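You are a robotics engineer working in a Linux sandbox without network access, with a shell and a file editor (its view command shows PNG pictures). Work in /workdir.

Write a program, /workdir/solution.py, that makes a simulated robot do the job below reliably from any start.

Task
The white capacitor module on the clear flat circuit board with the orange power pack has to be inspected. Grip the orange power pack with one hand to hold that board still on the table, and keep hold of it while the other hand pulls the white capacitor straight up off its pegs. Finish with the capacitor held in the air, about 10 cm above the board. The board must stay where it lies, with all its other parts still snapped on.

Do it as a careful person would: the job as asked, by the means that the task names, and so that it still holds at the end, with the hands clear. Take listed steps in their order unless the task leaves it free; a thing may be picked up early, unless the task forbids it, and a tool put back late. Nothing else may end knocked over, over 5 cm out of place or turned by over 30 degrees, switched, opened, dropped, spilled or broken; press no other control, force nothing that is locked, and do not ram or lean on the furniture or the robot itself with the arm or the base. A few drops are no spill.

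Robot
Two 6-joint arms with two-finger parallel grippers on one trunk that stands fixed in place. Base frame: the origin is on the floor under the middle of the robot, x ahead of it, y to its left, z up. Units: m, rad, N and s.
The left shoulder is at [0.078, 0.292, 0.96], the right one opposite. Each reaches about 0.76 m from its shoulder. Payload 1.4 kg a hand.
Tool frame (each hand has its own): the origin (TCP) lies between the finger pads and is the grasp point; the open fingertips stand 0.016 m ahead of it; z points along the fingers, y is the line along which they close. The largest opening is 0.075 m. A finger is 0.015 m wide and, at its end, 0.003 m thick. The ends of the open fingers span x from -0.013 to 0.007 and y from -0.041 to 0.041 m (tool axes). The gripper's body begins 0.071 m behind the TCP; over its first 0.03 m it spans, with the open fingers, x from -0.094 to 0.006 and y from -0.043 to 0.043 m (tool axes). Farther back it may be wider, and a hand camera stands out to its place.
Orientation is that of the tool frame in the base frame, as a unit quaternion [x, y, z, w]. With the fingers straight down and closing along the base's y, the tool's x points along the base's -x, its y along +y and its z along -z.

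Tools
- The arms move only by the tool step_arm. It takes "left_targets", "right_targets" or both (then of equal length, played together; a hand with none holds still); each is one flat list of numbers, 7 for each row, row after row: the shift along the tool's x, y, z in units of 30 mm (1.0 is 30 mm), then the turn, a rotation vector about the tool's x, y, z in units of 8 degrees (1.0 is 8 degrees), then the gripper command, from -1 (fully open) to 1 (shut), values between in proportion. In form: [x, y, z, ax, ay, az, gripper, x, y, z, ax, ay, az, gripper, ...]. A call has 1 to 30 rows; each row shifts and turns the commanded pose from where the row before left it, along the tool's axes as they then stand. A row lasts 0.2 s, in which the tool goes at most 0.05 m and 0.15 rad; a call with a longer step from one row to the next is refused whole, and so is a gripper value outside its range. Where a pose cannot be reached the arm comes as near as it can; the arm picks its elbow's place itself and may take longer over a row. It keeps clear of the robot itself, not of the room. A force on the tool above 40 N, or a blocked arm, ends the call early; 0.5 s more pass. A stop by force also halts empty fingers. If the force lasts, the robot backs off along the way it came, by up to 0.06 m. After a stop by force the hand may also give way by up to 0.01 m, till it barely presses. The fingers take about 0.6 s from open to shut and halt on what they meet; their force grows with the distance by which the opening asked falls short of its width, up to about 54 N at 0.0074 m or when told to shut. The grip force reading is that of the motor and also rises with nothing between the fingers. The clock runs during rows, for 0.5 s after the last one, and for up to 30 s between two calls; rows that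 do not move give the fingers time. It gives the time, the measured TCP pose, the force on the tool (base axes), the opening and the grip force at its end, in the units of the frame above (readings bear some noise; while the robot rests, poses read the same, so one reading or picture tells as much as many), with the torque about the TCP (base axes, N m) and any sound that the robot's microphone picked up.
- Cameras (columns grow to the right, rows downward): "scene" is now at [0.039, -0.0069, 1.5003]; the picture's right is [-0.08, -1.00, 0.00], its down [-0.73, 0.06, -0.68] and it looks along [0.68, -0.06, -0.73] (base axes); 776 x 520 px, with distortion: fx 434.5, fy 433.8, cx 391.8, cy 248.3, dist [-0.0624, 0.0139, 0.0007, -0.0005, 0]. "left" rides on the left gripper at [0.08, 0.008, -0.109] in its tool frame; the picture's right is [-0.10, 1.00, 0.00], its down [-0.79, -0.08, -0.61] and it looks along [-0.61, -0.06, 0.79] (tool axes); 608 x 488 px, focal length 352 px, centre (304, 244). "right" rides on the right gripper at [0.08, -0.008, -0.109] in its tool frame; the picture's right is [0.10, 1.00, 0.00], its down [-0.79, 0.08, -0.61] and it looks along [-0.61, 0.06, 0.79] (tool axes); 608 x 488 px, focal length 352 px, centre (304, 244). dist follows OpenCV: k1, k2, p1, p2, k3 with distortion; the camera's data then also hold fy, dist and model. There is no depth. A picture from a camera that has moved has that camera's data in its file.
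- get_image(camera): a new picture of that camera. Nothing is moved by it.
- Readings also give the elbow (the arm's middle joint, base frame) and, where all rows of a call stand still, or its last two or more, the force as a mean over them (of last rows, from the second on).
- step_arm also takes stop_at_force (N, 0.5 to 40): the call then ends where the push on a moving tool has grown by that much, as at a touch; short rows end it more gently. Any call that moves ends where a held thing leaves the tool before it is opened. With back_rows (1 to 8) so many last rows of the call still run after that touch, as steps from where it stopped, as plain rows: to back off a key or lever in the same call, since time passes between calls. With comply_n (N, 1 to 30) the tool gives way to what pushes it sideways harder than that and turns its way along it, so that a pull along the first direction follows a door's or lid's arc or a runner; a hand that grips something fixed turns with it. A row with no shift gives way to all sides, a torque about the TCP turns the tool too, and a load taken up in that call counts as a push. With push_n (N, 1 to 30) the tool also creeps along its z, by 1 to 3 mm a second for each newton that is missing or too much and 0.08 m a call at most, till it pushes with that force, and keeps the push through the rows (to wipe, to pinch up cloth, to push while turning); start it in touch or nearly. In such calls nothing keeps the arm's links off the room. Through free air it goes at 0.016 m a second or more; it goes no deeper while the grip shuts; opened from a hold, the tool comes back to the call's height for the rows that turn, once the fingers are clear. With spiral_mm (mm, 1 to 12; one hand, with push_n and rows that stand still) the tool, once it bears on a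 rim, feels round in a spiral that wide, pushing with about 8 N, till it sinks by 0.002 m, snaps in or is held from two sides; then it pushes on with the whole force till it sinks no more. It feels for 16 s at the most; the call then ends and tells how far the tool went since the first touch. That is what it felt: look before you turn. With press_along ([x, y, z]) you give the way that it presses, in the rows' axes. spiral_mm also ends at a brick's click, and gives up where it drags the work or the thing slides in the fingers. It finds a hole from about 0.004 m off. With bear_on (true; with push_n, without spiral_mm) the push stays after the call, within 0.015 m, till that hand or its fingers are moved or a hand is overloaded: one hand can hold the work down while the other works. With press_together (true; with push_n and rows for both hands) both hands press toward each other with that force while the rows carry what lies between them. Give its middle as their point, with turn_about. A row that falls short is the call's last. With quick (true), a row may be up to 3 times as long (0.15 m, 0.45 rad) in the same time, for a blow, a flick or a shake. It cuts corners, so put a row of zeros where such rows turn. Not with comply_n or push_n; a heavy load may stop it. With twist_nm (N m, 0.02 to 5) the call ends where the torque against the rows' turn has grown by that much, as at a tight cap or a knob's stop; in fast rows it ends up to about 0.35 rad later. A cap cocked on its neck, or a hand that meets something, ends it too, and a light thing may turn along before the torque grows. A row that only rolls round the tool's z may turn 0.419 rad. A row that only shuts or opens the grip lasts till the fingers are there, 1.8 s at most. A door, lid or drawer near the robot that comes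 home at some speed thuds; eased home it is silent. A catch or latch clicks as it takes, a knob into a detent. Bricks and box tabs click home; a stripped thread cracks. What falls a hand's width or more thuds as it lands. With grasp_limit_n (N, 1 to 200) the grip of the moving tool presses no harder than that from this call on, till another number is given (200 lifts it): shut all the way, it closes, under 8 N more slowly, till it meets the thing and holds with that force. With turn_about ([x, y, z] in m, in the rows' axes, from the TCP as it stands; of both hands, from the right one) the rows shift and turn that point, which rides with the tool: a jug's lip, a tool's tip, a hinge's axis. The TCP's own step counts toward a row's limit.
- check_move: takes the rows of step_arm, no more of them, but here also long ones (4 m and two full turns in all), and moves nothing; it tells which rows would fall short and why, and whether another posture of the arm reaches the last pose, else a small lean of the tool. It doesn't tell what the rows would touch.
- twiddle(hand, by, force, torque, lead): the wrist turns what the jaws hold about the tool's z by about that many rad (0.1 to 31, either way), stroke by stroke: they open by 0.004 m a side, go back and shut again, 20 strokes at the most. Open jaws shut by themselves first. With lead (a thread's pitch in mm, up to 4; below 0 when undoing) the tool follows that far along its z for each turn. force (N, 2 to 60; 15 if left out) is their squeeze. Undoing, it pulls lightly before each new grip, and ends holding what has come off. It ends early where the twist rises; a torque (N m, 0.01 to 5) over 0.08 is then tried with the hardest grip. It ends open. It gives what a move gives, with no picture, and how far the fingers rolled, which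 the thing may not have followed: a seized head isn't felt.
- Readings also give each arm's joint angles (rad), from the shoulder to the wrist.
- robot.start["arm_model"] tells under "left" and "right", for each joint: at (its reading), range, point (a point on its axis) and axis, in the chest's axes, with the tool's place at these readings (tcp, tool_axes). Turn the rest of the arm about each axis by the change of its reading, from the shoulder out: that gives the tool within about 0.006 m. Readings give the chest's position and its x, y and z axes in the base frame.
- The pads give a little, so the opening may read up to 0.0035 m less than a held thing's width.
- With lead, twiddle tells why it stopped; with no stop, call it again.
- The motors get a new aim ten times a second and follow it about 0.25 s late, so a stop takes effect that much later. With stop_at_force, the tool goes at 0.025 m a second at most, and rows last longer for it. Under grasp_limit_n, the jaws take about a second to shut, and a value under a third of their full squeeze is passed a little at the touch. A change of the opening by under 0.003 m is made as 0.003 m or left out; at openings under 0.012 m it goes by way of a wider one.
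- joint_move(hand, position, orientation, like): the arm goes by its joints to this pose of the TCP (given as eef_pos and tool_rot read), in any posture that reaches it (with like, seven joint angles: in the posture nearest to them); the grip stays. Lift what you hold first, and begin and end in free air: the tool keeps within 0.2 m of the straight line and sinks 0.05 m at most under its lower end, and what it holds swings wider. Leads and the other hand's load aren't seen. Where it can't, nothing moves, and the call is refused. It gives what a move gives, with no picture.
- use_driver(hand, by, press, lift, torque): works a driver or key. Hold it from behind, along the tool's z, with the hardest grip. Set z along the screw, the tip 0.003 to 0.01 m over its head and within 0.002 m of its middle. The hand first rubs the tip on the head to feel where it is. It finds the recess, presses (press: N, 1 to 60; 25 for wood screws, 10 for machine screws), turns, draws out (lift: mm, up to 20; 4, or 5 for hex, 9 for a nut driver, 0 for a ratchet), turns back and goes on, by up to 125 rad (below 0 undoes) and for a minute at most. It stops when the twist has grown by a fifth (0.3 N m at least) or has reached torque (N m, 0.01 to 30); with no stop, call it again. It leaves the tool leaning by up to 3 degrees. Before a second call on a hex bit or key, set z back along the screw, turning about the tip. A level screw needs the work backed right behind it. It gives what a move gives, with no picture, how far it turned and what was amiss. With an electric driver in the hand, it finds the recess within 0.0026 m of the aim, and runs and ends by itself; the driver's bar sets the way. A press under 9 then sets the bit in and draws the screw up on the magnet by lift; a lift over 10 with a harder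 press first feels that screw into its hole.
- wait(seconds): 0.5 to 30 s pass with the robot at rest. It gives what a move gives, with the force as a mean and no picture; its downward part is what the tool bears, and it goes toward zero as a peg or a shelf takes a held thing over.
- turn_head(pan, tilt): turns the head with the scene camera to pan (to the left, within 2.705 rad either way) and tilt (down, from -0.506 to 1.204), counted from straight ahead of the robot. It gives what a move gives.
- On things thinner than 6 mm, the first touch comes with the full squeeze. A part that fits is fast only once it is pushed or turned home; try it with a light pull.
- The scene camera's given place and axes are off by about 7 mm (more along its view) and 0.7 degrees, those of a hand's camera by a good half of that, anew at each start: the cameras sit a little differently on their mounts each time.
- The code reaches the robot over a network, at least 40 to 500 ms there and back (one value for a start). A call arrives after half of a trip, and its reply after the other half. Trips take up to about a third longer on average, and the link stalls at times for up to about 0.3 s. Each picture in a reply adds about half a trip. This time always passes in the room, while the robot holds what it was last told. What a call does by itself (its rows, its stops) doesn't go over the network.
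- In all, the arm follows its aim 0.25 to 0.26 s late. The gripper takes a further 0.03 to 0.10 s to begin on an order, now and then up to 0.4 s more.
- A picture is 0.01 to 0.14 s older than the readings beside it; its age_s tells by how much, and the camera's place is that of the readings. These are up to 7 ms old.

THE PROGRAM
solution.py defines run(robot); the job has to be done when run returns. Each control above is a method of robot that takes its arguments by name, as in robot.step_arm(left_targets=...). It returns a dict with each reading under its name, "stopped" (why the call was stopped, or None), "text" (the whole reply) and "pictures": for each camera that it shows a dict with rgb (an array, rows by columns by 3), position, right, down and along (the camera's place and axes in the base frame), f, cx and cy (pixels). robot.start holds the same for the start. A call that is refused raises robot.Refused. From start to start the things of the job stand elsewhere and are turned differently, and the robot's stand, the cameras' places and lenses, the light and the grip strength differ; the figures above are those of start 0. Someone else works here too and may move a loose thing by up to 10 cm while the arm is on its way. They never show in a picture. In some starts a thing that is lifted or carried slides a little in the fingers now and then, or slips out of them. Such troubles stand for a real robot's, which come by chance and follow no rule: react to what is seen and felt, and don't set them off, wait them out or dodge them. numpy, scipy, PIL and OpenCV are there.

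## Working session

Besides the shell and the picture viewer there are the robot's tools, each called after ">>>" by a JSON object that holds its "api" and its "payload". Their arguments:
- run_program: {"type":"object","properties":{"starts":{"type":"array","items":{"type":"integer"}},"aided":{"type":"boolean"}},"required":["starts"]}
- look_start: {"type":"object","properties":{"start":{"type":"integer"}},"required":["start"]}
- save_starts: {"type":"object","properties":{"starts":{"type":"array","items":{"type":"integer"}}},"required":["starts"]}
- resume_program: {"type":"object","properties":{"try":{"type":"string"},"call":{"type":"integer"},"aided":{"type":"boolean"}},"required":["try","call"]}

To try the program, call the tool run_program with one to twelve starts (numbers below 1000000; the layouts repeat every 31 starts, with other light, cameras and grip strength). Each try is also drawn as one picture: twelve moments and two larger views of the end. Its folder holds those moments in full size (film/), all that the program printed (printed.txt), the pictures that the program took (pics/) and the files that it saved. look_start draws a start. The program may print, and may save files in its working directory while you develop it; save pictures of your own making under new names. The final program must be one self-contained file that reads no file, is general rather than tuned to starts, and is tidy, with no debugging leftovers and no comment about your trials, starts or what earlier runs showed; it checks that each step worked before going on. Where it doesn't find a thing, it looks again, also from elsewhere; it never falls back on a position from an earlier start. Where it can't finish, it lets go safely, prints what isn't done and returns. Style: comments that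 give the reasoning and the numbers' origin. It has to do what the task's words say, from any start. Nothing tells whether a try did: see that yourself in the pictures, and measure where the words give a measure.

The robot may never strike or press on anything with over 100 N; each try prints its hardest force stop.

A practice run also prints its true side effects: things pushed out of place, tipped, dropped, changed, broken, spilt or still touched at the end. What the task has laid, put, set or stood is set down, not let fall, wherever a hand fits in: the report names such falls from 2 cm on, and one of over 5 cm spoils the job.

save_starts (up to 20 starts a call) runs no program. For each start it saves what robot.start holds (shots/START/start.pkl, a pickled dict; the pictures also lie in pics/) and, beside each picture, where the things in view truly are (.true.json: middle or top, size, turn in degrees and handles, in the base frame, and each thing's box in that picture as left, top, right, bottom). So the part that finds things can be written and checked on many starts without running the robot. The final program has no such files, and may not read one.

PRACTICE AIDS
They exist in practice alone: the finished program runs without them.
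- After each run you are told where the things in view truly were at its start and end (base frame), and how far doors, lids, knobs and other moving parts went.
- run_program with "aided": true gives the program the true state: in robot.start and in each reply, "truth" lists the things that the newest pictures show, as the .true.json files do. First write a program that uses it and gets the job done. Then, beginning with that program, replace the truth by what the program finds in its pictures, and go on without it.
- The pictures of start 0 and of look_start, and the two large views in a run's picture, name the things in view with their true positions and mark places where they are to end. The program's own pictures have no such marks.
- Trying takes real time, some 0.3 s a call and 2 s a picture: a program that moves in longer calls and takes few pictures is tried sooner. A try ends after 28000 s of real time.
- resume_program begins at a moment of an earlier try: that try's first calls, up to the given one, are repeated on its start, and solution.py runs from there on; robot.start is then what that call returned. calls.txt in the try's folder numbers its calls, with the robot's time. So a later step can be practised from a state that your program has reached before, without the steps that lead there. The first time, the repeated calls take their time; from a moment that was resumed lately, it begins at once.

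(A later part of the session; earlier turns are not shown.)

>>> {"api": "run_program", "payload": {"starts": [100,101,102,103,104,105,106,107,108,109,110,111]}}

```text
start 100: the program ran to its end; ended at 70 s after 82 calls; force stops 0; side effects: none; picture: runs/050_start100/film.png
truly, at the start (base frame, m): power pack middle [0.558, -0.066, 0.816], turned 20.0 degrees; capacitor module middle [0.556, 0.142, 0.81], turned 20.0 degrees; lead middle [0.538, -0.085, 0.843]; jack plug middle [0.541, -0.05, 0.835], turned 20.0 degrees; tapped resistor middle [0.559, 0.054, 0.81], turned 20.0 degrees; short link middle [0.573, 0.014, 0.817], turned 20.0 degrees; short link middle [0.574, -0.03, 0.81], turned 20.0 degrees; upper medium link middle [0.602, 0.099, 0.817], turned 20.0 degrees; main switch middle [0.604, -0.079, 0.824], slid to 0.0 (shut 0.0, open 0.006); short link middle [0.598, 0.068, 0.81], turned 20.0 degrees; short link middle [0.606, 0.13, 0.81], turned 20.0 degrees; circuit board middle [0.59, 0.05, 0.804], turned 20.0 degrees; slide switch module middle [0.607, -0.078, 0.817], turned 20.0 degrees; lower medium link middle [0.578, 0.001, 0.81], turned 20.0 degrees; tapped resistor middle [0.638, 0.082, 0.81], turned 20.0 degrees; short link middle [0.652, 0.043, 0.817], turned 20.0 degrees
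truly, at the end (base frame, m): power pack middle [0.559, -0.067, 0.816], turned 20.0 degrees; capacitor module middle [0.558, 0.141, 0.913], turned 20.0 degrees; lead middle [0.538, -0.086, 0.843]; jack plug middle [0.541, -0.051, 0.835], turned 20.0 degrees; main switch middle [0.604, -0.08, 0.824], slid to 0.0 (shut 0.0, open 0.006); short link middle [0.575, -0.031, 0.81], turned 20.0 degrees; slide switch module middle [0.607, -0.079, 0.817], turned 20.0 degrees; upper medium link middle [0.601, 0.098, 0.817], turned 20.0 degrees; lower medium link middle [0.578, 0.0, 0.81], turned 20.0 degrees; short link middle [0.573, 0.013, 0.817], turned 20.0 degrees; short link middle [0.605, 0.129, 0.81], turned 20.0 degrees; short link middle [0.598, 0.067, 0.81], turned 20.0 degrees; tapped resistor middle [0.559, 0.053, 0.81], turned 20.0 degrees; short link middle [0.645, -0.02, 0.817], turned 20.0 degrees; tapped resistor middle [0.637, 0.082, 0.81], turned 20.0 degrees; tapped resistor middle [0.64, -0.007, 0.81], turned 20.0 degrees
truly, parts that move: main switch slides from 0 (shut) to 6 (open) mm: 0 at the start, 0 to 0 on the way, 0 at the end
The capacitor is held 10 cm above the board.

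start 101: the program ran to its end; ended at 81 s after 73 calls; force stops 0; side effects: none; picture: runs/050_start101/film.png
truly, at the start (base frame, m): power pack middle [0.508, -0.066, 0.816], turned 20.0 degrees; capacitor module middle [0.506, 0.142, 0.81], turned 20.0 degrees; tapped resistor middle [0.509, 0.054, 0.81], turned 20.0 degrees; short link middle [0.523, 0.014, 0.817], turned 20.0 degrees; jack plug middle [0.491, -0.05, 0.835], turned 20.0 degrees; upper medium link middle [0.552, 0.099, 0.817], turned 20.0 degrees; short link middle [0.556, 0.13, 0.81], turned 20.0 degrees; short link middle [0.548, 0.068, 0.81], turned 20.0 degrees; circuit board middle [0.54, 0.05, 0.804], turned 20.0 degrees; lower medium link middle [0.528, 0.001, 0.81], turned 20.0 degrees; lead middle [0.488, -0.085, 0.843]; short link middle [0.524, -0.03, 0.81], turned 20.0 degrees; tapped resistor middle [0.588, 0.082, 0.81], turned 20.0 degrees; short link middle [0.602, 0.043, 0.817], turned 20.0 degrees; tapped resistor middle [0.59, -0.006, 0.81], turned 20.0 degrees; main switch middle [0.554, -0.079, 0.824], slid to 0.0 (shut 0.0, open 0.006)
truly, at the end (base frame, m): power pack middle [0.509, -0.065, 0.816], turned 20.0 degrees; capacitor module middle [0.506, 0.14, 0.91], turned 20.0 degrees; lead middle [0.488, -0.084, 0.843]; jack plug middle [0.491, -0.049, 0.835], turned 20.0 degrees; main switch middle [0.554, -0.078, 0.824], slid to 0.0 (shut 0.0, open 0.006); short link middle [0.525, -0.029, 0.81], turned 20.0 degrees; slide switch module middle [0.557, -0.077, 0.817], turned 20.0 degrees; upper medium link middle [0.552, 0.1, 0.817], turned 20.0 degrees; short link middle [0.556, 0.131, 0.81], turned 20.0 degrees; lower medium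 link middle [0.528, 0.002, 0.81], turned 20.0 degrees; short link middle [0.524, 0.015, 0.817], turned 20.0 degrees; short link middle [0.549, 0.069, 0.81], turned 20.0 degrees; tapped resistor middle [0.509, 0.055, 0.81], turned 20.0 degrees; short link middle [0.595, -0.018, 0.817], turned 20.0 degrees; tapped resistor middle [0.588, 0.083, 0.81], turned 20.0 degrees; circuit board middle [0.54, 0.051, 0.804], turned 20.0 degrees
truly, parts that move: main switch slides from 0 (shut) to 6 (open) mm: 0 at the start, 0 to 0 on the way, 0 at the end
The capacitor is held 10 cm above the board.

start 102: the program ran to its end; ended at 74 s after 74 calls; force stops 0; side effects: none; picture: runs/050_start102/film.png
truly, at the start (base frame, m): power pack middle [0.508, -0.016, 0.816], turned 20.0 degrees; capacitor module middle [0.506, 0.192, 0.81], turned 20.0 degrees; lead middle [0.488, -0.035, 0.843]; tapped resistor middle [0.509, 0.104, 0.81], turned 20.0 degrees; jack plug middle [0.491, 0.0, 0.835], turned 20.0 degrees; upper medium link middle [0.552, 0.149, 0.817], turned 20.0 degrees; short link middle [0.556, 0.18, 0.81], turned 20.0 degrees; short link middle [0.523, 0.064, 0.817], turned 20.0 degrees; short link middle [0.548, 0.118, 0.81], turned 20.0 degrees; circuit board middle [0.54, 0.1, 0.804], turned 20.0 degrees; lower medium link middle [0.528, 0.051, 0.81], turned 20.0 degrees; tapped resistor middle [0.588, 0.132, 0.81], turned 20.0 degrees; short link middle [0.524, 0.02, 0.81], turned 20.0 degrees; main switch middle [0.554, -0.029, 0.824], slid to 0.0 (shut 0.0, open 0.006); short link middle [0.602, 0.093, 0.817], turned 20.0 degrees; slide switch module middle [0.557, -0.028, 0.817], turned 20.0 degrees
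truly, at the end (base frame, m): power pack middle [0.509, -0.016, 0.816], turned 20.0 degrees; capacitor module middle [0.504, 0.192, 0.91], turned 21.0 degrees; lead middle [0.489, -0.035, 0.843]; jack plug middle [0.492, 0.0, 0.835], turned 20.0 degrees; main switch middle [0.555, -0.029, 0.824], slid to 0.0 (shut 0.0, open 0.006); short link middle [0.525, 0.02, 0.81], turned 20.0 degrees; slide switch module middle [0.558, -0.028, 0.817], turned 20.0 degrees; lower medium link middle [0.529, 0.051, 0.81], turned 20.0 degrees; short link middle [0.524, 0.064, 0.817], turned 20.0 degrees; upper medium link middle [0.552, 0.149, 0.817], turned 20.0 degrees; short link middle [0.556, 0.18, 0.81], turned 20.0 degrees; short link middle [0.549, 0.118, 0.81], turned 20.0 degrees; tapped resistor middle [0.509, 0.104, 0.81], turned 20.0 degrees; short link middle [0.596, 0.031, 0.817], turned 20.0 degrees; tapped resistor middle [0.591, 0.044, 0.81], turned 20.0 degrees; tapped resistor middle [0.588, 0.133, 0.81], turned 20.0 degrees
truly, parts that move: main switch slides from 0 (shut) to 6 (open) mm: 0 at the start, 0 to 0 on the way, 0 at the end
The capacitor is held 10 cm above the board.

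start 103: the program ran to its end; ended at 92 s after 116 calls; force stops 0; side effects: none; picture: runs/050_start103/film.png
truly, at the start (base frame, m): power pack middle [0.508, -0.066, 0.816], turned 20.0 degrees; capacitor module middle [0.506, 0.142, 0.81], turned 20.0 degrees; tapped resistor middle [0.509, 0.054, 0.81], turned 20.0 degrees; upper medium link middle [0.552, 0.099, 0.817], turned 20.0 degrees; short link middle [0.556, 0.13, 0.81], turned 20.0 degrees; short link middle [0.523, 0.014, 0.817], turned 20.0 degrees; short link middle [0.548, 0.068, 0.81], turned 20.0 degrees; jack plug middle [0.491, -0.05, 0.835], turned 20.0 degrees; circuit board middle [0.54, 0.05, 0.804], turned 20.0 degrees; lower medium link middle [0.528, 0.001, 0.81], turned 20.0 degrees; lead middle [0.488, -0.085, 0.843]; short link middle [0.524, -0.03, 0.81], turned 20.0 degrees; tapped resistor middle [0.588, 0.082, 0.81], turned 20.0 degrees; short link middle [0.602, 0.043, 0.817], turned 20.0 degrees; tapped resistor middle [0.59, -0.006, 0.81], turned 20.0 degrees; short link middle [0.595, -0.019, 0.817], turned 20.0 degrees
truly, at the end (base frame, m): power pack middle [0.509, -0.066, 0.816], turned 20.0 degrees; capacitor module middle [0.509, 0.142, 0.913], turned 20.0 degrees; lead middle [0.489, -0.085, 0.843]; jack plug middle [0.492, -0.05, 0.835], turned 20.0 degrees; main switch middle [0.555, -0.079, 0.824], slid to 0.0 (shut 0.0, open 0.006); short link middle [0.525, -0.03, 0.81], turned 20.0 degrees; slide switch module middle [0.558, -0.078, 0.817], turned 20.0 degrees; lower medium link middle [0.529, 0.001, 0.81], turned 20.0 degrees; short link middle [0.524, 0.014, 0.817], turned 20.0 degrees; upper medium link middle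 [0.553, 0.099, 0.817], turned 20.0 degrees; short link middle [0.556, 0.13, 0.81], turned 20.0 degrees; short link middle [0.549, 0.068, 0.81], turned 20.0 degrees; tapped resistor middle [0.51, 0.053, 0.81], turned 20.0 degrees; short link middle [0.596, -0.019, 0.817], turned 20.0 degrees; tapped resistor middle [0.589, 0.082, 0.81], turned 20.0 degrees; tapped resistor middle [0.591, -0.006, 0.81], turned 20.0 degrees
truly, parts that move: main switch slides from 0 (shut) to 6 (open) mm: 0 at the start, 0 to 0 on the way, 0 at the end
The capacitor is held 10 cm above the board.

start 104: the program ran to its end; ended at 60 s after 67 calls; force stops 0; side effects: none; picture: runs/050_start104/film.png
truly, at the start (base frame, m): power pack middle [0.508, -0.016, 0.816], turned 20.0 degrees; capacitor module middle [0.506, 0.192, 0.81], turned 20.0 degrees; lead middle [0.488, -0.035, 0.843]; jack plug middle [0.491, 0.0, 0.835], turned 20.0 degrees; tapped resistor middle [0.509, 0.104, 0.81], turned 20.0 degrees; short link middle [0.523, 0.064, 0.817], turned 20.0 degrees; short link middle [0.524, 0.02, 0.81], turned 20.0 degrees; upper medium link middle [0.552, 0.149, 0.817], turned 20.0 degrees; short link middle [0.548, 0.118, 0.81], turned 20.0 degrees; short link middle [0.556, 0.18, 0.81], turned 20.0 degrees; main switch middle [0.554, -0.029, 0.824], slid to 0.0 (shut 0.0, open 0.006); circuit board middle [0.54, 0.1, 0.804], turned 20.0 degrees; lower medium link middle [0.528, 0.051, 0.81], turned 20.0 degrees; slide switch module middle [0.557, -0.028, 0.817], turned 20.0 degrees; tapped resistor middle [0.588, 0.132, 0.81], turned 20.0 degrees; short link middle [0.602, 0.093, 0.817], turned 20.0 degrees
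truly, at the end (base frame, m): power pack middle [0.509, -0.016, 0.816], turned 20.0 degrees; capacitor module middle [0.51, 0.191, 0.913], turned 20.0 degrees; lead middle [0.488, -0.035, 0.843]; jack plug middle [0.491, 0.0, 0.835], turned 20.0 degrees; main switch middle [0.555, -0.029, 0.824], slid to 0.0 (shut 0.0, open 0.006); short link middle [0.525, 0.02, 0.81], turned 20.0 degrees; slide switch module middle [0.558, -0.028, 0.817], turned 20.0 degrees; upper medium link middle [0.553, 0.149, 0.817], turned 20.0 degrees; lower medium link middle [0.529, 0.051, 0.81], turned 20.0 degrees; short link middle [0.556, 0.18, 0.81], turned 20.0 degrees; short link middle [0.524, 0.064, 0.817], turned 20.0 degrees; short link middle [0.549, 0.118, 0.81], turned 20.0 degrees; tapped resistor middle [0.51, 0.104, 0.81], turned 20.0 degrees; short link middle [0.596, 0.031, 0.817], turned 20.0 degrees; tapped resistor middle [0.589, 0.132, 0.81], turned 20.0 degrees; tapped resistor middle [0.591, 0.044, 0.81], turned 20.0 degrees
truly, parts that move: main switch slides from 0 (shut) to 6 (open) mm: 0 at the start, 0 to 0 on the way, 0 at the end
The capacitor is held 10 cm above the board.

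start 105: the program ran to its end; ended at 68 s after 67 calls; force stops 0; side effects: none; picture: runs/050_start105/film.png
truly, at the start (base frame, m): power pack middle [0.508, -0.116, 0.816], turned 20.0 degrees; capacitor module middle [0.506, 0.092, 0.81], turned 20.0 degrees; lead middle [0.488, -0.135, 0.843]; jack plug middle [0.491, -0.1, 0.835], turned 20.0 degrees; short link middle [0.524, -0.08, 0.81], turned 20.0 degrees; short link middle [0.523, -0.036, 0.817], turned 20.0 degrees; main switch middle [0.554, -0.129, 0.824], slid to 0.0 (shut 0.0, open 0.006); lower medium link middle [0.528, -0.049, 0.81], turned 20.0 degrees; slide switch module middle [0.557, -0.128, 0.817], turned 20.0 degrees; tapped resistor middle [0.509, 0.004, 0.81], turned 20.0 degrees; circuit board middle [0.54, 0.0, 0.804], turned 20.0 degrees; short link middle [0.548, 0.018, 0.81], turned 20.0 degrees; upper medium link middle [0.552, 0.049, 0.817], turned 20.0 degrees; short link middle [0.595, -0.069, 0.817], turned 20.0 degrees; tapped resistor middle [0.59, -0.056, 0.81], turned 20.0 degrees; short link middle [0.556, 0.08, 0.81], turned 20.0 degrees
truly, at the end (base frame, m): power pack middle [0.509, -0.116, 0.816], turned 20.0 degrees; capacitor module middle [0.509, 0.091, 0.912], turned 20.0 degrees; lead middle [0.488, -0.135, 0.843]; jack plug middle [0.491, -0.1, 0.835], turned 20.0 degrees; main switch middle [0.554, -0.129, 0.824], slid to 0.0 (shut 0.0, open 0.006); short link middle [0.525, -0.08, 0.81], turned 20.0 degrees; slide switch module middle [0.557, -0.128, 0.817], turned 20.0 degrees; upper medium link middle [0.552, 0.049, 0.817], turned 20.0 degrees; short link middle [0.556, 0.08, 0.81], turned 20.0 degrees; lower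 medium link middle [0.529, -0.049, 0.81], turned 20.0 degrees; short link middle [0.524, -0.036, 0.817], turned 20.0 degrees; short link middle [0.549, 0.018, 0.81], turned 20.0 degrees; tapped resistor middle [0.509, 0.004, 0.81], turned 20.0 degrees; tapped resistor middle [0.588, 0.032, 0.81], turned 20.0 degrees; short link middle [0.595, -0.069, 0.817], turned 20.0 degrees; circuit board middle [0.54, 0.0, 0.804], turned 20.0 degrees
truly, parts that move: main switch slides from 0 (shut) to 6 (open) mm: 0 at the start, 0 to 0 on the way, 0 at the end
The capacitor is held 10 cm above the board.

start 106: the program ran to its end; ended at 79 s after 72 calls; force stops 0; side effects: none; picture: runs/050_start106/film.png
truly, at the start (base frame, m): power pack middle [0.508, -0.116, 0.816], turned 20.0 degrees; capacitor module middle [0.506, 0.092, 0.81], turned 20.0 degrees; tapped resistor middle [0.509, 0.004, 0.81], turned 20.0 degrees; upper medium link middle [0.552, 0.049, 0.817], turned 20.0 degrees; short link middle [0.556, 0.08, 0.81], turned 20.0 degrees; short link middle [0.523, -0.036, 0.817], turned 20.0 degrees; short link middle [0.548, 0.018, 0.81], turned 20.0 degrees; circuit board middle [0.54, 0.0, 0.804], turned 20.0 degrees; jack plug middle [0.491, -0.1, 0.835], turned 20.0 degrees; lower medium link middle [0.528, -0.049, 0.81], turned 20.0 degrees; tapped resistor middle [0.588, 0.032, 0.81], turned 20.0 degrees; lead middle [0.488, -0.135, 0.843]; short link middle [0.524, -0.08, 0.81], turned 20.0 degrees; short link middle [0.602, -0.007, 0.817], turned 20.0 degrees; tapped resistor middle [0.59, -0.056, 0.81], turned 20.0 degrees; short link middle [0.595, -0.069, 0.817], turned 20.0 degrees
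truly, at the end (base frame, m): power pack middle [0.509, -0.116, 0.816], turned 20.0 degrees; capacitor module middle [0.507, 0.092, 0.913], turned 20.0 degrees; lead middle [0.488, -0.135, 0.843]; jack plug middle [0.491, -0.1, 0.835], turned 20.0 degrees; main switch middle [0.555, -0.129, 0.824], slid to 0.0 (shut 0.0, open 0.006); short link middle [0.525, -0.08, 0.81], turned 20.0 degrees; slide switch module middle [0.558, -0.128, 0.817], turned 20.0 degrees; upper medium link middle [0.552, 0.049, 0.817], turned 20.0 degrees; lower medium link middle [0.529, -0.049, 0.81], turned 20.0 degrees; short link middle [0.524, -0.036, 0.817], turned 20.0 degrees; short link middle [0.556, 0.08, 0.81], turned 20.0 degrees; short link middle [0.549, 0.018, 0.81], turned 20.0 degrees; tapped resistor middle [0.509, 0.004, 0.81], turned 20.0 degrees; short link middle [0.596, -0.069, 0.817], turned 20.0 degrees; tapped resistor middle [0.588, 0.032, 0.81], turned 20.0 degrees; circuit board middle [0.541, 0.0, 0.804], turned 20.0 degrees
truly, parts that move: main switch slides from 0 (shut) to 6 (open) mm: 0 at the start, 0 to 0 on the way, 0 at the end
The capacitor is held 10 cm above the board.

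start 107: the program ran to its end; ended at 66 s after 72 calls; force stops 0; side effects: none; picture: runs/050_start107/film.png
truly, at the start (base frame, m): power pack middle [0.508, -0.116, 0.816], turned 20.0 degrees; capacitor module middle [0.506, 0.092, 0.81], turned 20.0 degrees; tapped resistor middle [0.509, 0.004, 0.81], turned 20.0 degrees; short link middle [0.556, 0.08, 0.81], turned 20.0 degrees; upper medium link middle [0.552, 0.049, 0.817], turned 20.0 degrees; short link middle [0.548, 0.018, 0.81], turned 20.0 degrees; short link middle [0.523, -0.036, 0.817], turned 20.0 degrees; circuit board middle [0.54, 0.0, 0.804], turned 20.0 degrees; jack plug middle [0.491, -0.1, 0.835], turned 20.0 degrees; lower medium link middle [0.528, -0.049, 0.81], turned 20.0 degrees; tapped resistor middle [0.588, 0.032, 0.81], turned 20.0 degrees; short link middle [0.524, -0.08, 0.81], turned 20.0 degrees; lead middle [0.488, -0.135, 0.843]; short link middle [0.602, -0.007, 0.817], turned 20.0 degrees; tapped resistor middle [0.59, -0.056, 0.81], turned 20.0 degrees; short link middle [0.595, -0.069, 0.817], turned 20.0 degrees
truly, at the end (base frame, m): power pack middle [0.509, -0.116, 0.816], turned 20.0 degrees; capacitor module middle [0.505, 0.092, 0.911], turned 20.0 degrees; lead middle [0.488, -0.135, 0.843]; jack plug middle [0.491, -0.1, 0.835], turned 20.0 degrees; main switch middle [0.554, -0.129, 0.824], slid to 0.0 (shut 0.0, open 0.006); short link middle [0.525, -0.08, 0.81], turned 20.0 degrees; slide switch module middle [0.557, -0.128, 0.817], turned 20.0 degrees; upper medium link middle [0.552, 0.049, 0.817], turned 20.0 degrees; lower medium link middle [0.529, -0.049, 0.81], turned 20.0 degrees; short link middle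 [0.524, -0.036, 0.817], turned 20.0 degrees; short link middle [0.556, 0.08, 0.81], turned 20.0 degrees; short link middle [0.549, 0.018, 0.81], turned 20.0 degrees; tapped resistor middle [0.509, 0.004, 0.81], turned 20.0 degrees; short link middle [0.595, -0.069, 0.817], turned 20.0 degrees; tapped resistor middle [0.588, 0.032, 0.81], turned 20.0 degrees; circuit board middle [0.54, 0.0, 0.804], turned 20.0 degrees
truly, parts that move: main switch slides from 0 (shut) to 6 (open) mm: 0 at the start, 0 to 0 on the way, 0 at the end
The capacitor is held 10 cm above the board.

start 108: the program ran to its end; ended at 69 s after 69 calls; force stops 0; side effects: none; picture: runs/050_start108/film.png
truly, at the start (base frame, m): power pack middle [0.508, -0.116, 0.816], turned 20.0 degrees; capacitor module middle [0.506, 0.092, 0.81], turned 20.0 degrees; tapped resistor middle [0.509, 0.004, 0.81], turned 20.0 degrees; short link middle [0.556, 0.08, 0.81], turned 20.0 degrees; upper medium link middle [0.552, 0.049, 0.817], turned 20.0 degrees; short link middle [0.548, 0.018, 0.81], turned 20.0 degrees; short link middle [0.523, -0.036, 0.817], turned 20.0 degrees; circuit board middle [0.54, 0.0, 0.804], turned 20.0 degrees; jack plug middle [0.491, -0.1, 0.835], turned 20.0 degrees; lower medium link middle [0.528, -0.049, 0.81], turned 20.0 degrees; tapped resistor middle [0.588, 0.032, 0.81], turned 20.0 degrees; short link middle [0.524, -0.08, 0.81], turned 20.0 degrees; lead middle [0.488, -0.135, 0.843]; short link middle [0.602, -0.007, 0.817], turned 20.0 degrees; tapped resistor middle [0.59, -0.056, 0.81], turned 20.0 degrees; short link middle [0.595, -0.069, 0.817], turned 20.0 degrees
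truly, at the end (base frame, m): power pack middle [0.509, -0.116, 0.816], turned 20.0 degrees; capacitor module middle [0.504, 0.09, 0.908], turned 21.0 degrees; lead middle [0.488, -0.135, 0.843]; jack plug middle [0.491, -0.1, 0.835], turned 20.0 degrees; main switch middle [0.555, -0.129, 0.824], slid to 0.0 (shut 0.0, open 0.006); short link middle [0.525, -0.08, 0.81], turned 20.0 degrees; slide switch module middle [0.557, -0.128, 0.817], turned 20.0 degrees; upper medium link middle [0.552, 0.049, 0.817], turned 20.0 degrees; short link middle [0.556, 0.08, 0.81], turned 20.0 degrees; lower medium link middle [0.528, -0.049, 0.81], turned 20.0 degrees; short link middle [0.524, -0.036, 0.817], turned 20.0 degrees; short link middle [0.549, 0.018, 0.81], turned 20.0 degrees; tapped resistor middle [0.509, 0.004, 0.81], turned 20.0 degrees; short link middle [0.595, -0.069, 0.817], turned 20.0 degrees; tapped resistor middle [0.588, 0.032, 0.81], turned 20.0 degrees; circuit board middle [0.54, 0.0, 0.804], turned 20.0 degrees
truly, parts that move: main switch slides from 0 (shut) to 6 (open) mm: 0 at the start, 0 to 0 on the way, 0 at the end
The capacitor is held 10 cm above the board.

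start 109: the program ran to its end; ended at 91 s after 79 calls; force stops 0; side effects: none; picture: runs/050_start109/film.png
truly, at the start (base frame, m): power pack middle [0.508, -0.066, 0.816], turned 20.0 degrees; capacitor module middle [0.506, 0.142, 0.81], turned 20.0 degrees; short link middle [0.556, 0.13, 0.81], turned 20.0 degrees; tapped resistor middle [0.509, 0.054, 0.81], turned 20.0 degrees; upper medium link middle [0.552, 0.099, 0.817], turned 20.0 degrees; short link middle [0.548, 0.068, 0.81], turned 20.0 degrees; circuit board middle [0.54, 0.05, 0.804], turned 20.0 degrees; short link middle [0.523, 0.014, 0.817], turned 20.0 degrees; tapped resistor middle [0.588, 0.082, 0.81], turned 20.0 degrees; lower medium link middle [0.528, 0.001, 0.81], turned 20.0 degrees; jack plug middle [0.491, -0.05, 0.835], turned 20.0 degrees; short link middle [0.524, -0.03, 0.81], turned 20.0 degrees; short link middle [0.602, 0.043, 0.817], turned 20.0 degrees; lead middle [0.488, -0.085, 0.843]; tapped resistor middle [0.59, -0.006, 0.81], turned 20.0 degrees; short link middle [0.595, -0.019, 0.817], turned 20.0 degrees
truly, at the end (base frame, m): power pack middle [0.51, -0.066, 0.816], turned 20.0 degrees; capacitor module middle [0.508, 0.141, 0.912], turned 21.0 degrees; lead middle [0.489, -0.085, 0.843]; jack plug middle [0.492, -0.05, 0.835], turned 20.0 degrees; main switch middle [0.555, -0.079, 0.824], slid to 0.0 (shut 0.0, open 0.006); short link middle [0.526, -0.03, 0.81], turned 20.0 degrees; slide switch module middle [0.558, -0.077, 0.817], turned 20.0 degrees; lower medium link middle [0.529, 0.001, 0.81], turned 20.0 degrees; upper medium link middle [0.552, 0.1, 0.817], turned 20.0 degrees; short link middle [0.524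, 0.014, 0.817], turned 20.0 degrees; short link middle [0.556, 0.131, 0.81], turned 20.0 degrees; short link middle [0.549, 0.068, 0.81], turned 20.0 degrees; tapped resistor middle [0.51, 0.054, 0.81], turned 20.0 degrees; short link middle [0.596, -0.019, 0.817], turned 20.0 degrees; tapped resistor middle [0.588, 0.083, 0.81], turned 20.0 degrees; tapped resistor middle [0.591, -0.006, 0.81], turned 20.0 degrees
truly, parts that move: main switch slides from 0 (shut) to 6 (open) mm: 0 at the start, 0 to 0 on the way, 0 at the end
The capacitor is held 10 cm above the board.

start 110: the program ran to its end; ended at 69 s after 70 calls; force stops 0; side effects: none; picture: runs/050_start110/film.png
truly, at the start (base frame, m): power pack middle [0.508, -0.066, 0.816], turned 20.0 degrees; capacitor module middle [0.506, 0.142, 0.81], turned 20.0 degrees; tapped resistor middle [0.509, 0.054, 0.81], turned 20.0 degrees; upper medium link middle [0.552, 0.099, 0.817], turned 20.0 degrees; short link middle [0.556, 0.13, 0.81], turned 20.0 degrees; short link middle [0.523, 0.014, 0.817], turned 20.0 degrees; short link middle [0.548, 0.068, 0.81], turned 20.0 degrees; jack plug middle [0.491, -0.05, 0.835], turned 20.0 degrees; circuit board middle [0.54, 0.05, 0.804], turned 20.0 degrees; lower medium link middle [0.528, 0.001, 0.81], turned 20.0 degrees; lead middle [0.488, -0.085, 0.843]; short link middle [0.524, -0.03, 0.81], turned 20.0 degrees; tapped resistor middle [0.588, 0.082, 0.81], turned 20.0 degrees; short link middle [0.602, 0.043, 0.817], turned 20.0 degrees; tapped resistor middle [0.59, -0.006, 0.81], turned 20.0 degrees; short link middle [0.595, -0.019, 0.817], turned 20.0 degrees
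truly, at the end (base frame, m): power pack middle [0.509, -0.066, 0.816], turned 20.0 degrees; capacitor module middle [0.51, 0.141, 0.913], turned 20.0 degrees; lead middle [0.488, -0.085, 0.843]; jack plug middle [0.491, -0.05, 0.835], turned 20.0 degrees; main switch middle [0.554, -0.079, 0.824], slid to 0.0 (shut 0.0, open 0.006); short link middle [0.525, -0.03, 0.81], turned 20.0 degrees; slide switch module middle [0.557, -0.078, 0.817], turned 20.0 degrees; lower medium link middle [0.528, 0.001, 0.81], turned 20.0 degrees; short link middle [0.524, 0.014, 0.817], turned 20.0 degrees; upper medium link middle [0.552, 0.099, 0.817], turned 20.0 degrees; short link middle [0.556, 0.13, 0.81], turned 20.0 degrees; short link middle [0.549, 0.068, 0.81], turned 20.0 degrees; tapped resistor middle [0.509, 0.054, 0.81], turned 20.0 degrees; short link middle [0.595, -0.019, 0.817], turned 20.0 degrees; tapped resistor middle [0.588, 0.083, 0.81], turned 20.0 degrees; tapped resistor middle [0.59, -0.006, 0.81], turned 20.0 degrees
truly, parts that move: main switch slides from 0 (shut) to 6 (open) mm: 0 at the start, 0 to 0 on the way, 0 at the end
The capacitor is held 10 cm above the board.

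start 111: the program ran to its end; ended at 73 s after 69 calls; force stops 0; side effects: none; picture: runs/050_start111/film.png
truly, at the start (base frame, m): power pack middle [0.508, -0.066, 0.816], turned 20.0 degrees; capacitor module middle [0.506, 0.142, 0.81], turned 20.0 degrees; tapped resistor middle [0.509, 0.054, 0.81], turned 20.0 degrees; upper medium link middle [0.552, 0.099, 0.817], turned 20.0 degrees; short link middle [0.556, 0.13, 0.81], turned 20.0 degrees; short link middle [0.523, 0.014, 0.817], turned 20.0 degrees; jack plug middle [0.491, -0.05, 0.835], turned 20.0 degrees; short link middle [0.548, 0.068, 0.81], turned 20.0 degrees; circuit board middle [0.54, 0.05, 0.804], turned 20.0 degrees; lower medium link middle [0.528, 0.001, 0.81], turned 20.0 degrees; lead middle [0.488, -0.085, 0.843]; short link middle [0.524, -0.03, 0.81], turned 20.0 degrees; tapped resistor middle [0.588, 0.082, 0.81], turned 20.0 degrees; short link middle [0.602, 0.043, 0.817], turned 20.0 degrees; tapped resistor middle [0.59, -0.006, 0.81], turned 20.0 degrees; main switch middle [0.554, -0.079, 0.824], slid to 0.0 (shut 0.0, open 0.006)
truly, at the end (base frame, m): power pack middle [0.509, -0.066, 0.816], turned 20.0 degrees; capacitor module middle [0.507, 0.142, 0.912], turned 20.0 degrees; lead middle [0.488, -0.085, 0.843]; jack plug middle [0.491, -0.05, 0.835], turned 20.0 degrees; main switch middle [0.554, -0.079, 0.824], slid to -0.0 (shut 0.0, open 0.006); short link middle [0.525, -0.03, 0.81], turned 20.0 degrees; slide switch module middle [0.557, -0.078, 0.817], turned 20.0 degrees; lower medium link middle [0.528, 0.001, 0.81], turned 20.0 degrees; short link middle [0.523, 0.014, 0.817], turned 20.0 degrees; upper medium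 link middle [0.552, 0.099, 0.817], turned 20.0 degrees; short link middle [0.556, 0.13, 0.81], turned 20.0 degrees; short link middle [0.549, 0.068, 0.81], turned 20.0 degrees; tapped resistor middle [0.509, 0.054, 0.81], turned 20.0 degrees; short link middle [0.595, -0.019, 0.817], turned 20.0 degrees; tapped resistor middle [0.59, -0.006, 0.81], turned 20.0 degrees; tapped resistor middle [0.588, 0.082, 0.81], turned 20.0 degrees
truly, parts that move: main switch slides from 0 (shut) to 6 (open) mm: 0 at the start, 0 to 0 on the way, -0 at the end
The capacitor is held 10 cm above the board.
```

```bash
cd /workdir && ls runs/050_start103 runs/050_start103/pics | head -60; cut -c1-220 runs/050_start103/calls.txt | head -130
```

```text
runs/050_start103:
calls.txt
film
film.png
pics
printed.txt
solution.py

runs/050_start103/pics:
000_left.json
000_left.png
000_right.json
000_right.png
000_scene.json
000_scene.png
001_scene.json
001_scene.png
005_right.json
005_right.png
006_left.json
006_left.png
009_right.json
009_right.png
012_right.json
012_right.png
013_left.json
013_left.png
017_right.json
017_right.png
023_right.json
023_right.png
051_right.json
051_right.png
052_left.json
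052_left.png
055_right.json
055_right.png
059_right.json
059_right.png
082_left.json
082_left.png
086_left.json
086_left.png
091_left.json
091_left.png
115_left.json
115_left.png
119_left.json
119_left.png
120_left.json
120_left.png
1 0.1 s get_image
2 3.3 s check_move
3 6.2 s step_arm
4 6.3 s get_image
5 6.4 s get_image
6 6.5 s check_move
7 7.5 s step_arm
8 7.5 s get_image
9 7.7 s check_move
10 9.9 s step_arm
11 9.9 s get_image
12 10.9 s get_image
13 11.2 s check_move
14 13.2 s step_arm
15 13.3 s get_image
16 13.6 s check_move
17 14.9 s step_arm
18 15.0 s check_move
19 17.0 s step_arm
20 17.0 s get_image
21 18.6 s check_move
22 20.1 s step_arm
23 20.2 s check_move
24 21.4 s step_arm
25 21.4 s check_move
26 22.6 s step_arm
27 22.6 s check_move
28 23.8 s step_arm
29 23.8 s check_move
30 25.0 s step_arm
31 25.1 s check_move
32 26.2 s step_arm
33 26.3 s check_move
34 27.2 s step_arm
35 27.3 s check_move
36 28.2 s step_arm
37 28.3 s check_move
38 29.1 s step_arm
39 29.1 s check_move
40 31.1 s step_arm
41 31.1 s check_move
42 32.7 s step_arm
43 32.8 s check_move
44 34.0 s step_arm
45 34.0 s get_image
46 34.4 s get_image
47 34.7 s check_move
48 36.7 s step_arm
49 36.8 s get_image
50 37.1 s check_move
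51 39.2 s step_arm
52 39.3 s get_image
53 40.7 s check_move
54 42.1 s step_arm
55 42.1 s check_move
56 43.5 s step_arm
57 43.5 s check_move
58 44.7 s step_arm
59 44.8 s check_move
60 45.9 s step_arm
61 46.0 s check_move
62 46.9 s step_arm
63 47.0 s check_move
64 48.1 s step_arm
65 48.2 s check_move
66 49.4 s step_arm
67 49.4 s check_move
68 52.6 s step_arm
69 52.6 s check_move
70 55.4 s step_arm
71 55.7 s check_move
72 57.1 s step_arm
73 57.1 s get_image
74 57.4 s check_move
75 59.2 s step_arm
76 59.3 s get_image
77 59.5 s check_move
78 60.9 s step_arm
79 61.0 s check_move
80 62.9 s step_arm
81 63.0 s get_image
82 63.3 s check_move
83 65.4 s step_arm
84 65.5 s check_move
85 66.7 s step_arm
86 66.7 s check_move
87 67.7 s step_arm
88 67.7 s check_move
89 69.1 s step_arm
90 69.1 s check_move
91 70.7 s step_arm
92 70.8 s check_move
93 73.3 s step_arm
94 73.4 s check_move
95 74.7 s step_arm
96 74.8 s check_move
97 76.2 s step_arm
98 76.2 s check_move
99 78.2 s step_arm
100 78.2 s check_move
101 80.2 s step_arm
102 80.2 s get_image
103 80.5 s check_move
104 82.9 s step_arm
105 82.9 s get_image
106 83.2 s get_image
107 83.5 s check_move
108 85.7 s step_arm
109 85.8 s check_move
110 87.1 s step_arm
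111 87.2 s check_move
112 88.1 s step_arm
113 88.2 s check_move
114 90.2 s step_arm
115 90.2 s check_move
116 92.0 s step_arm
```

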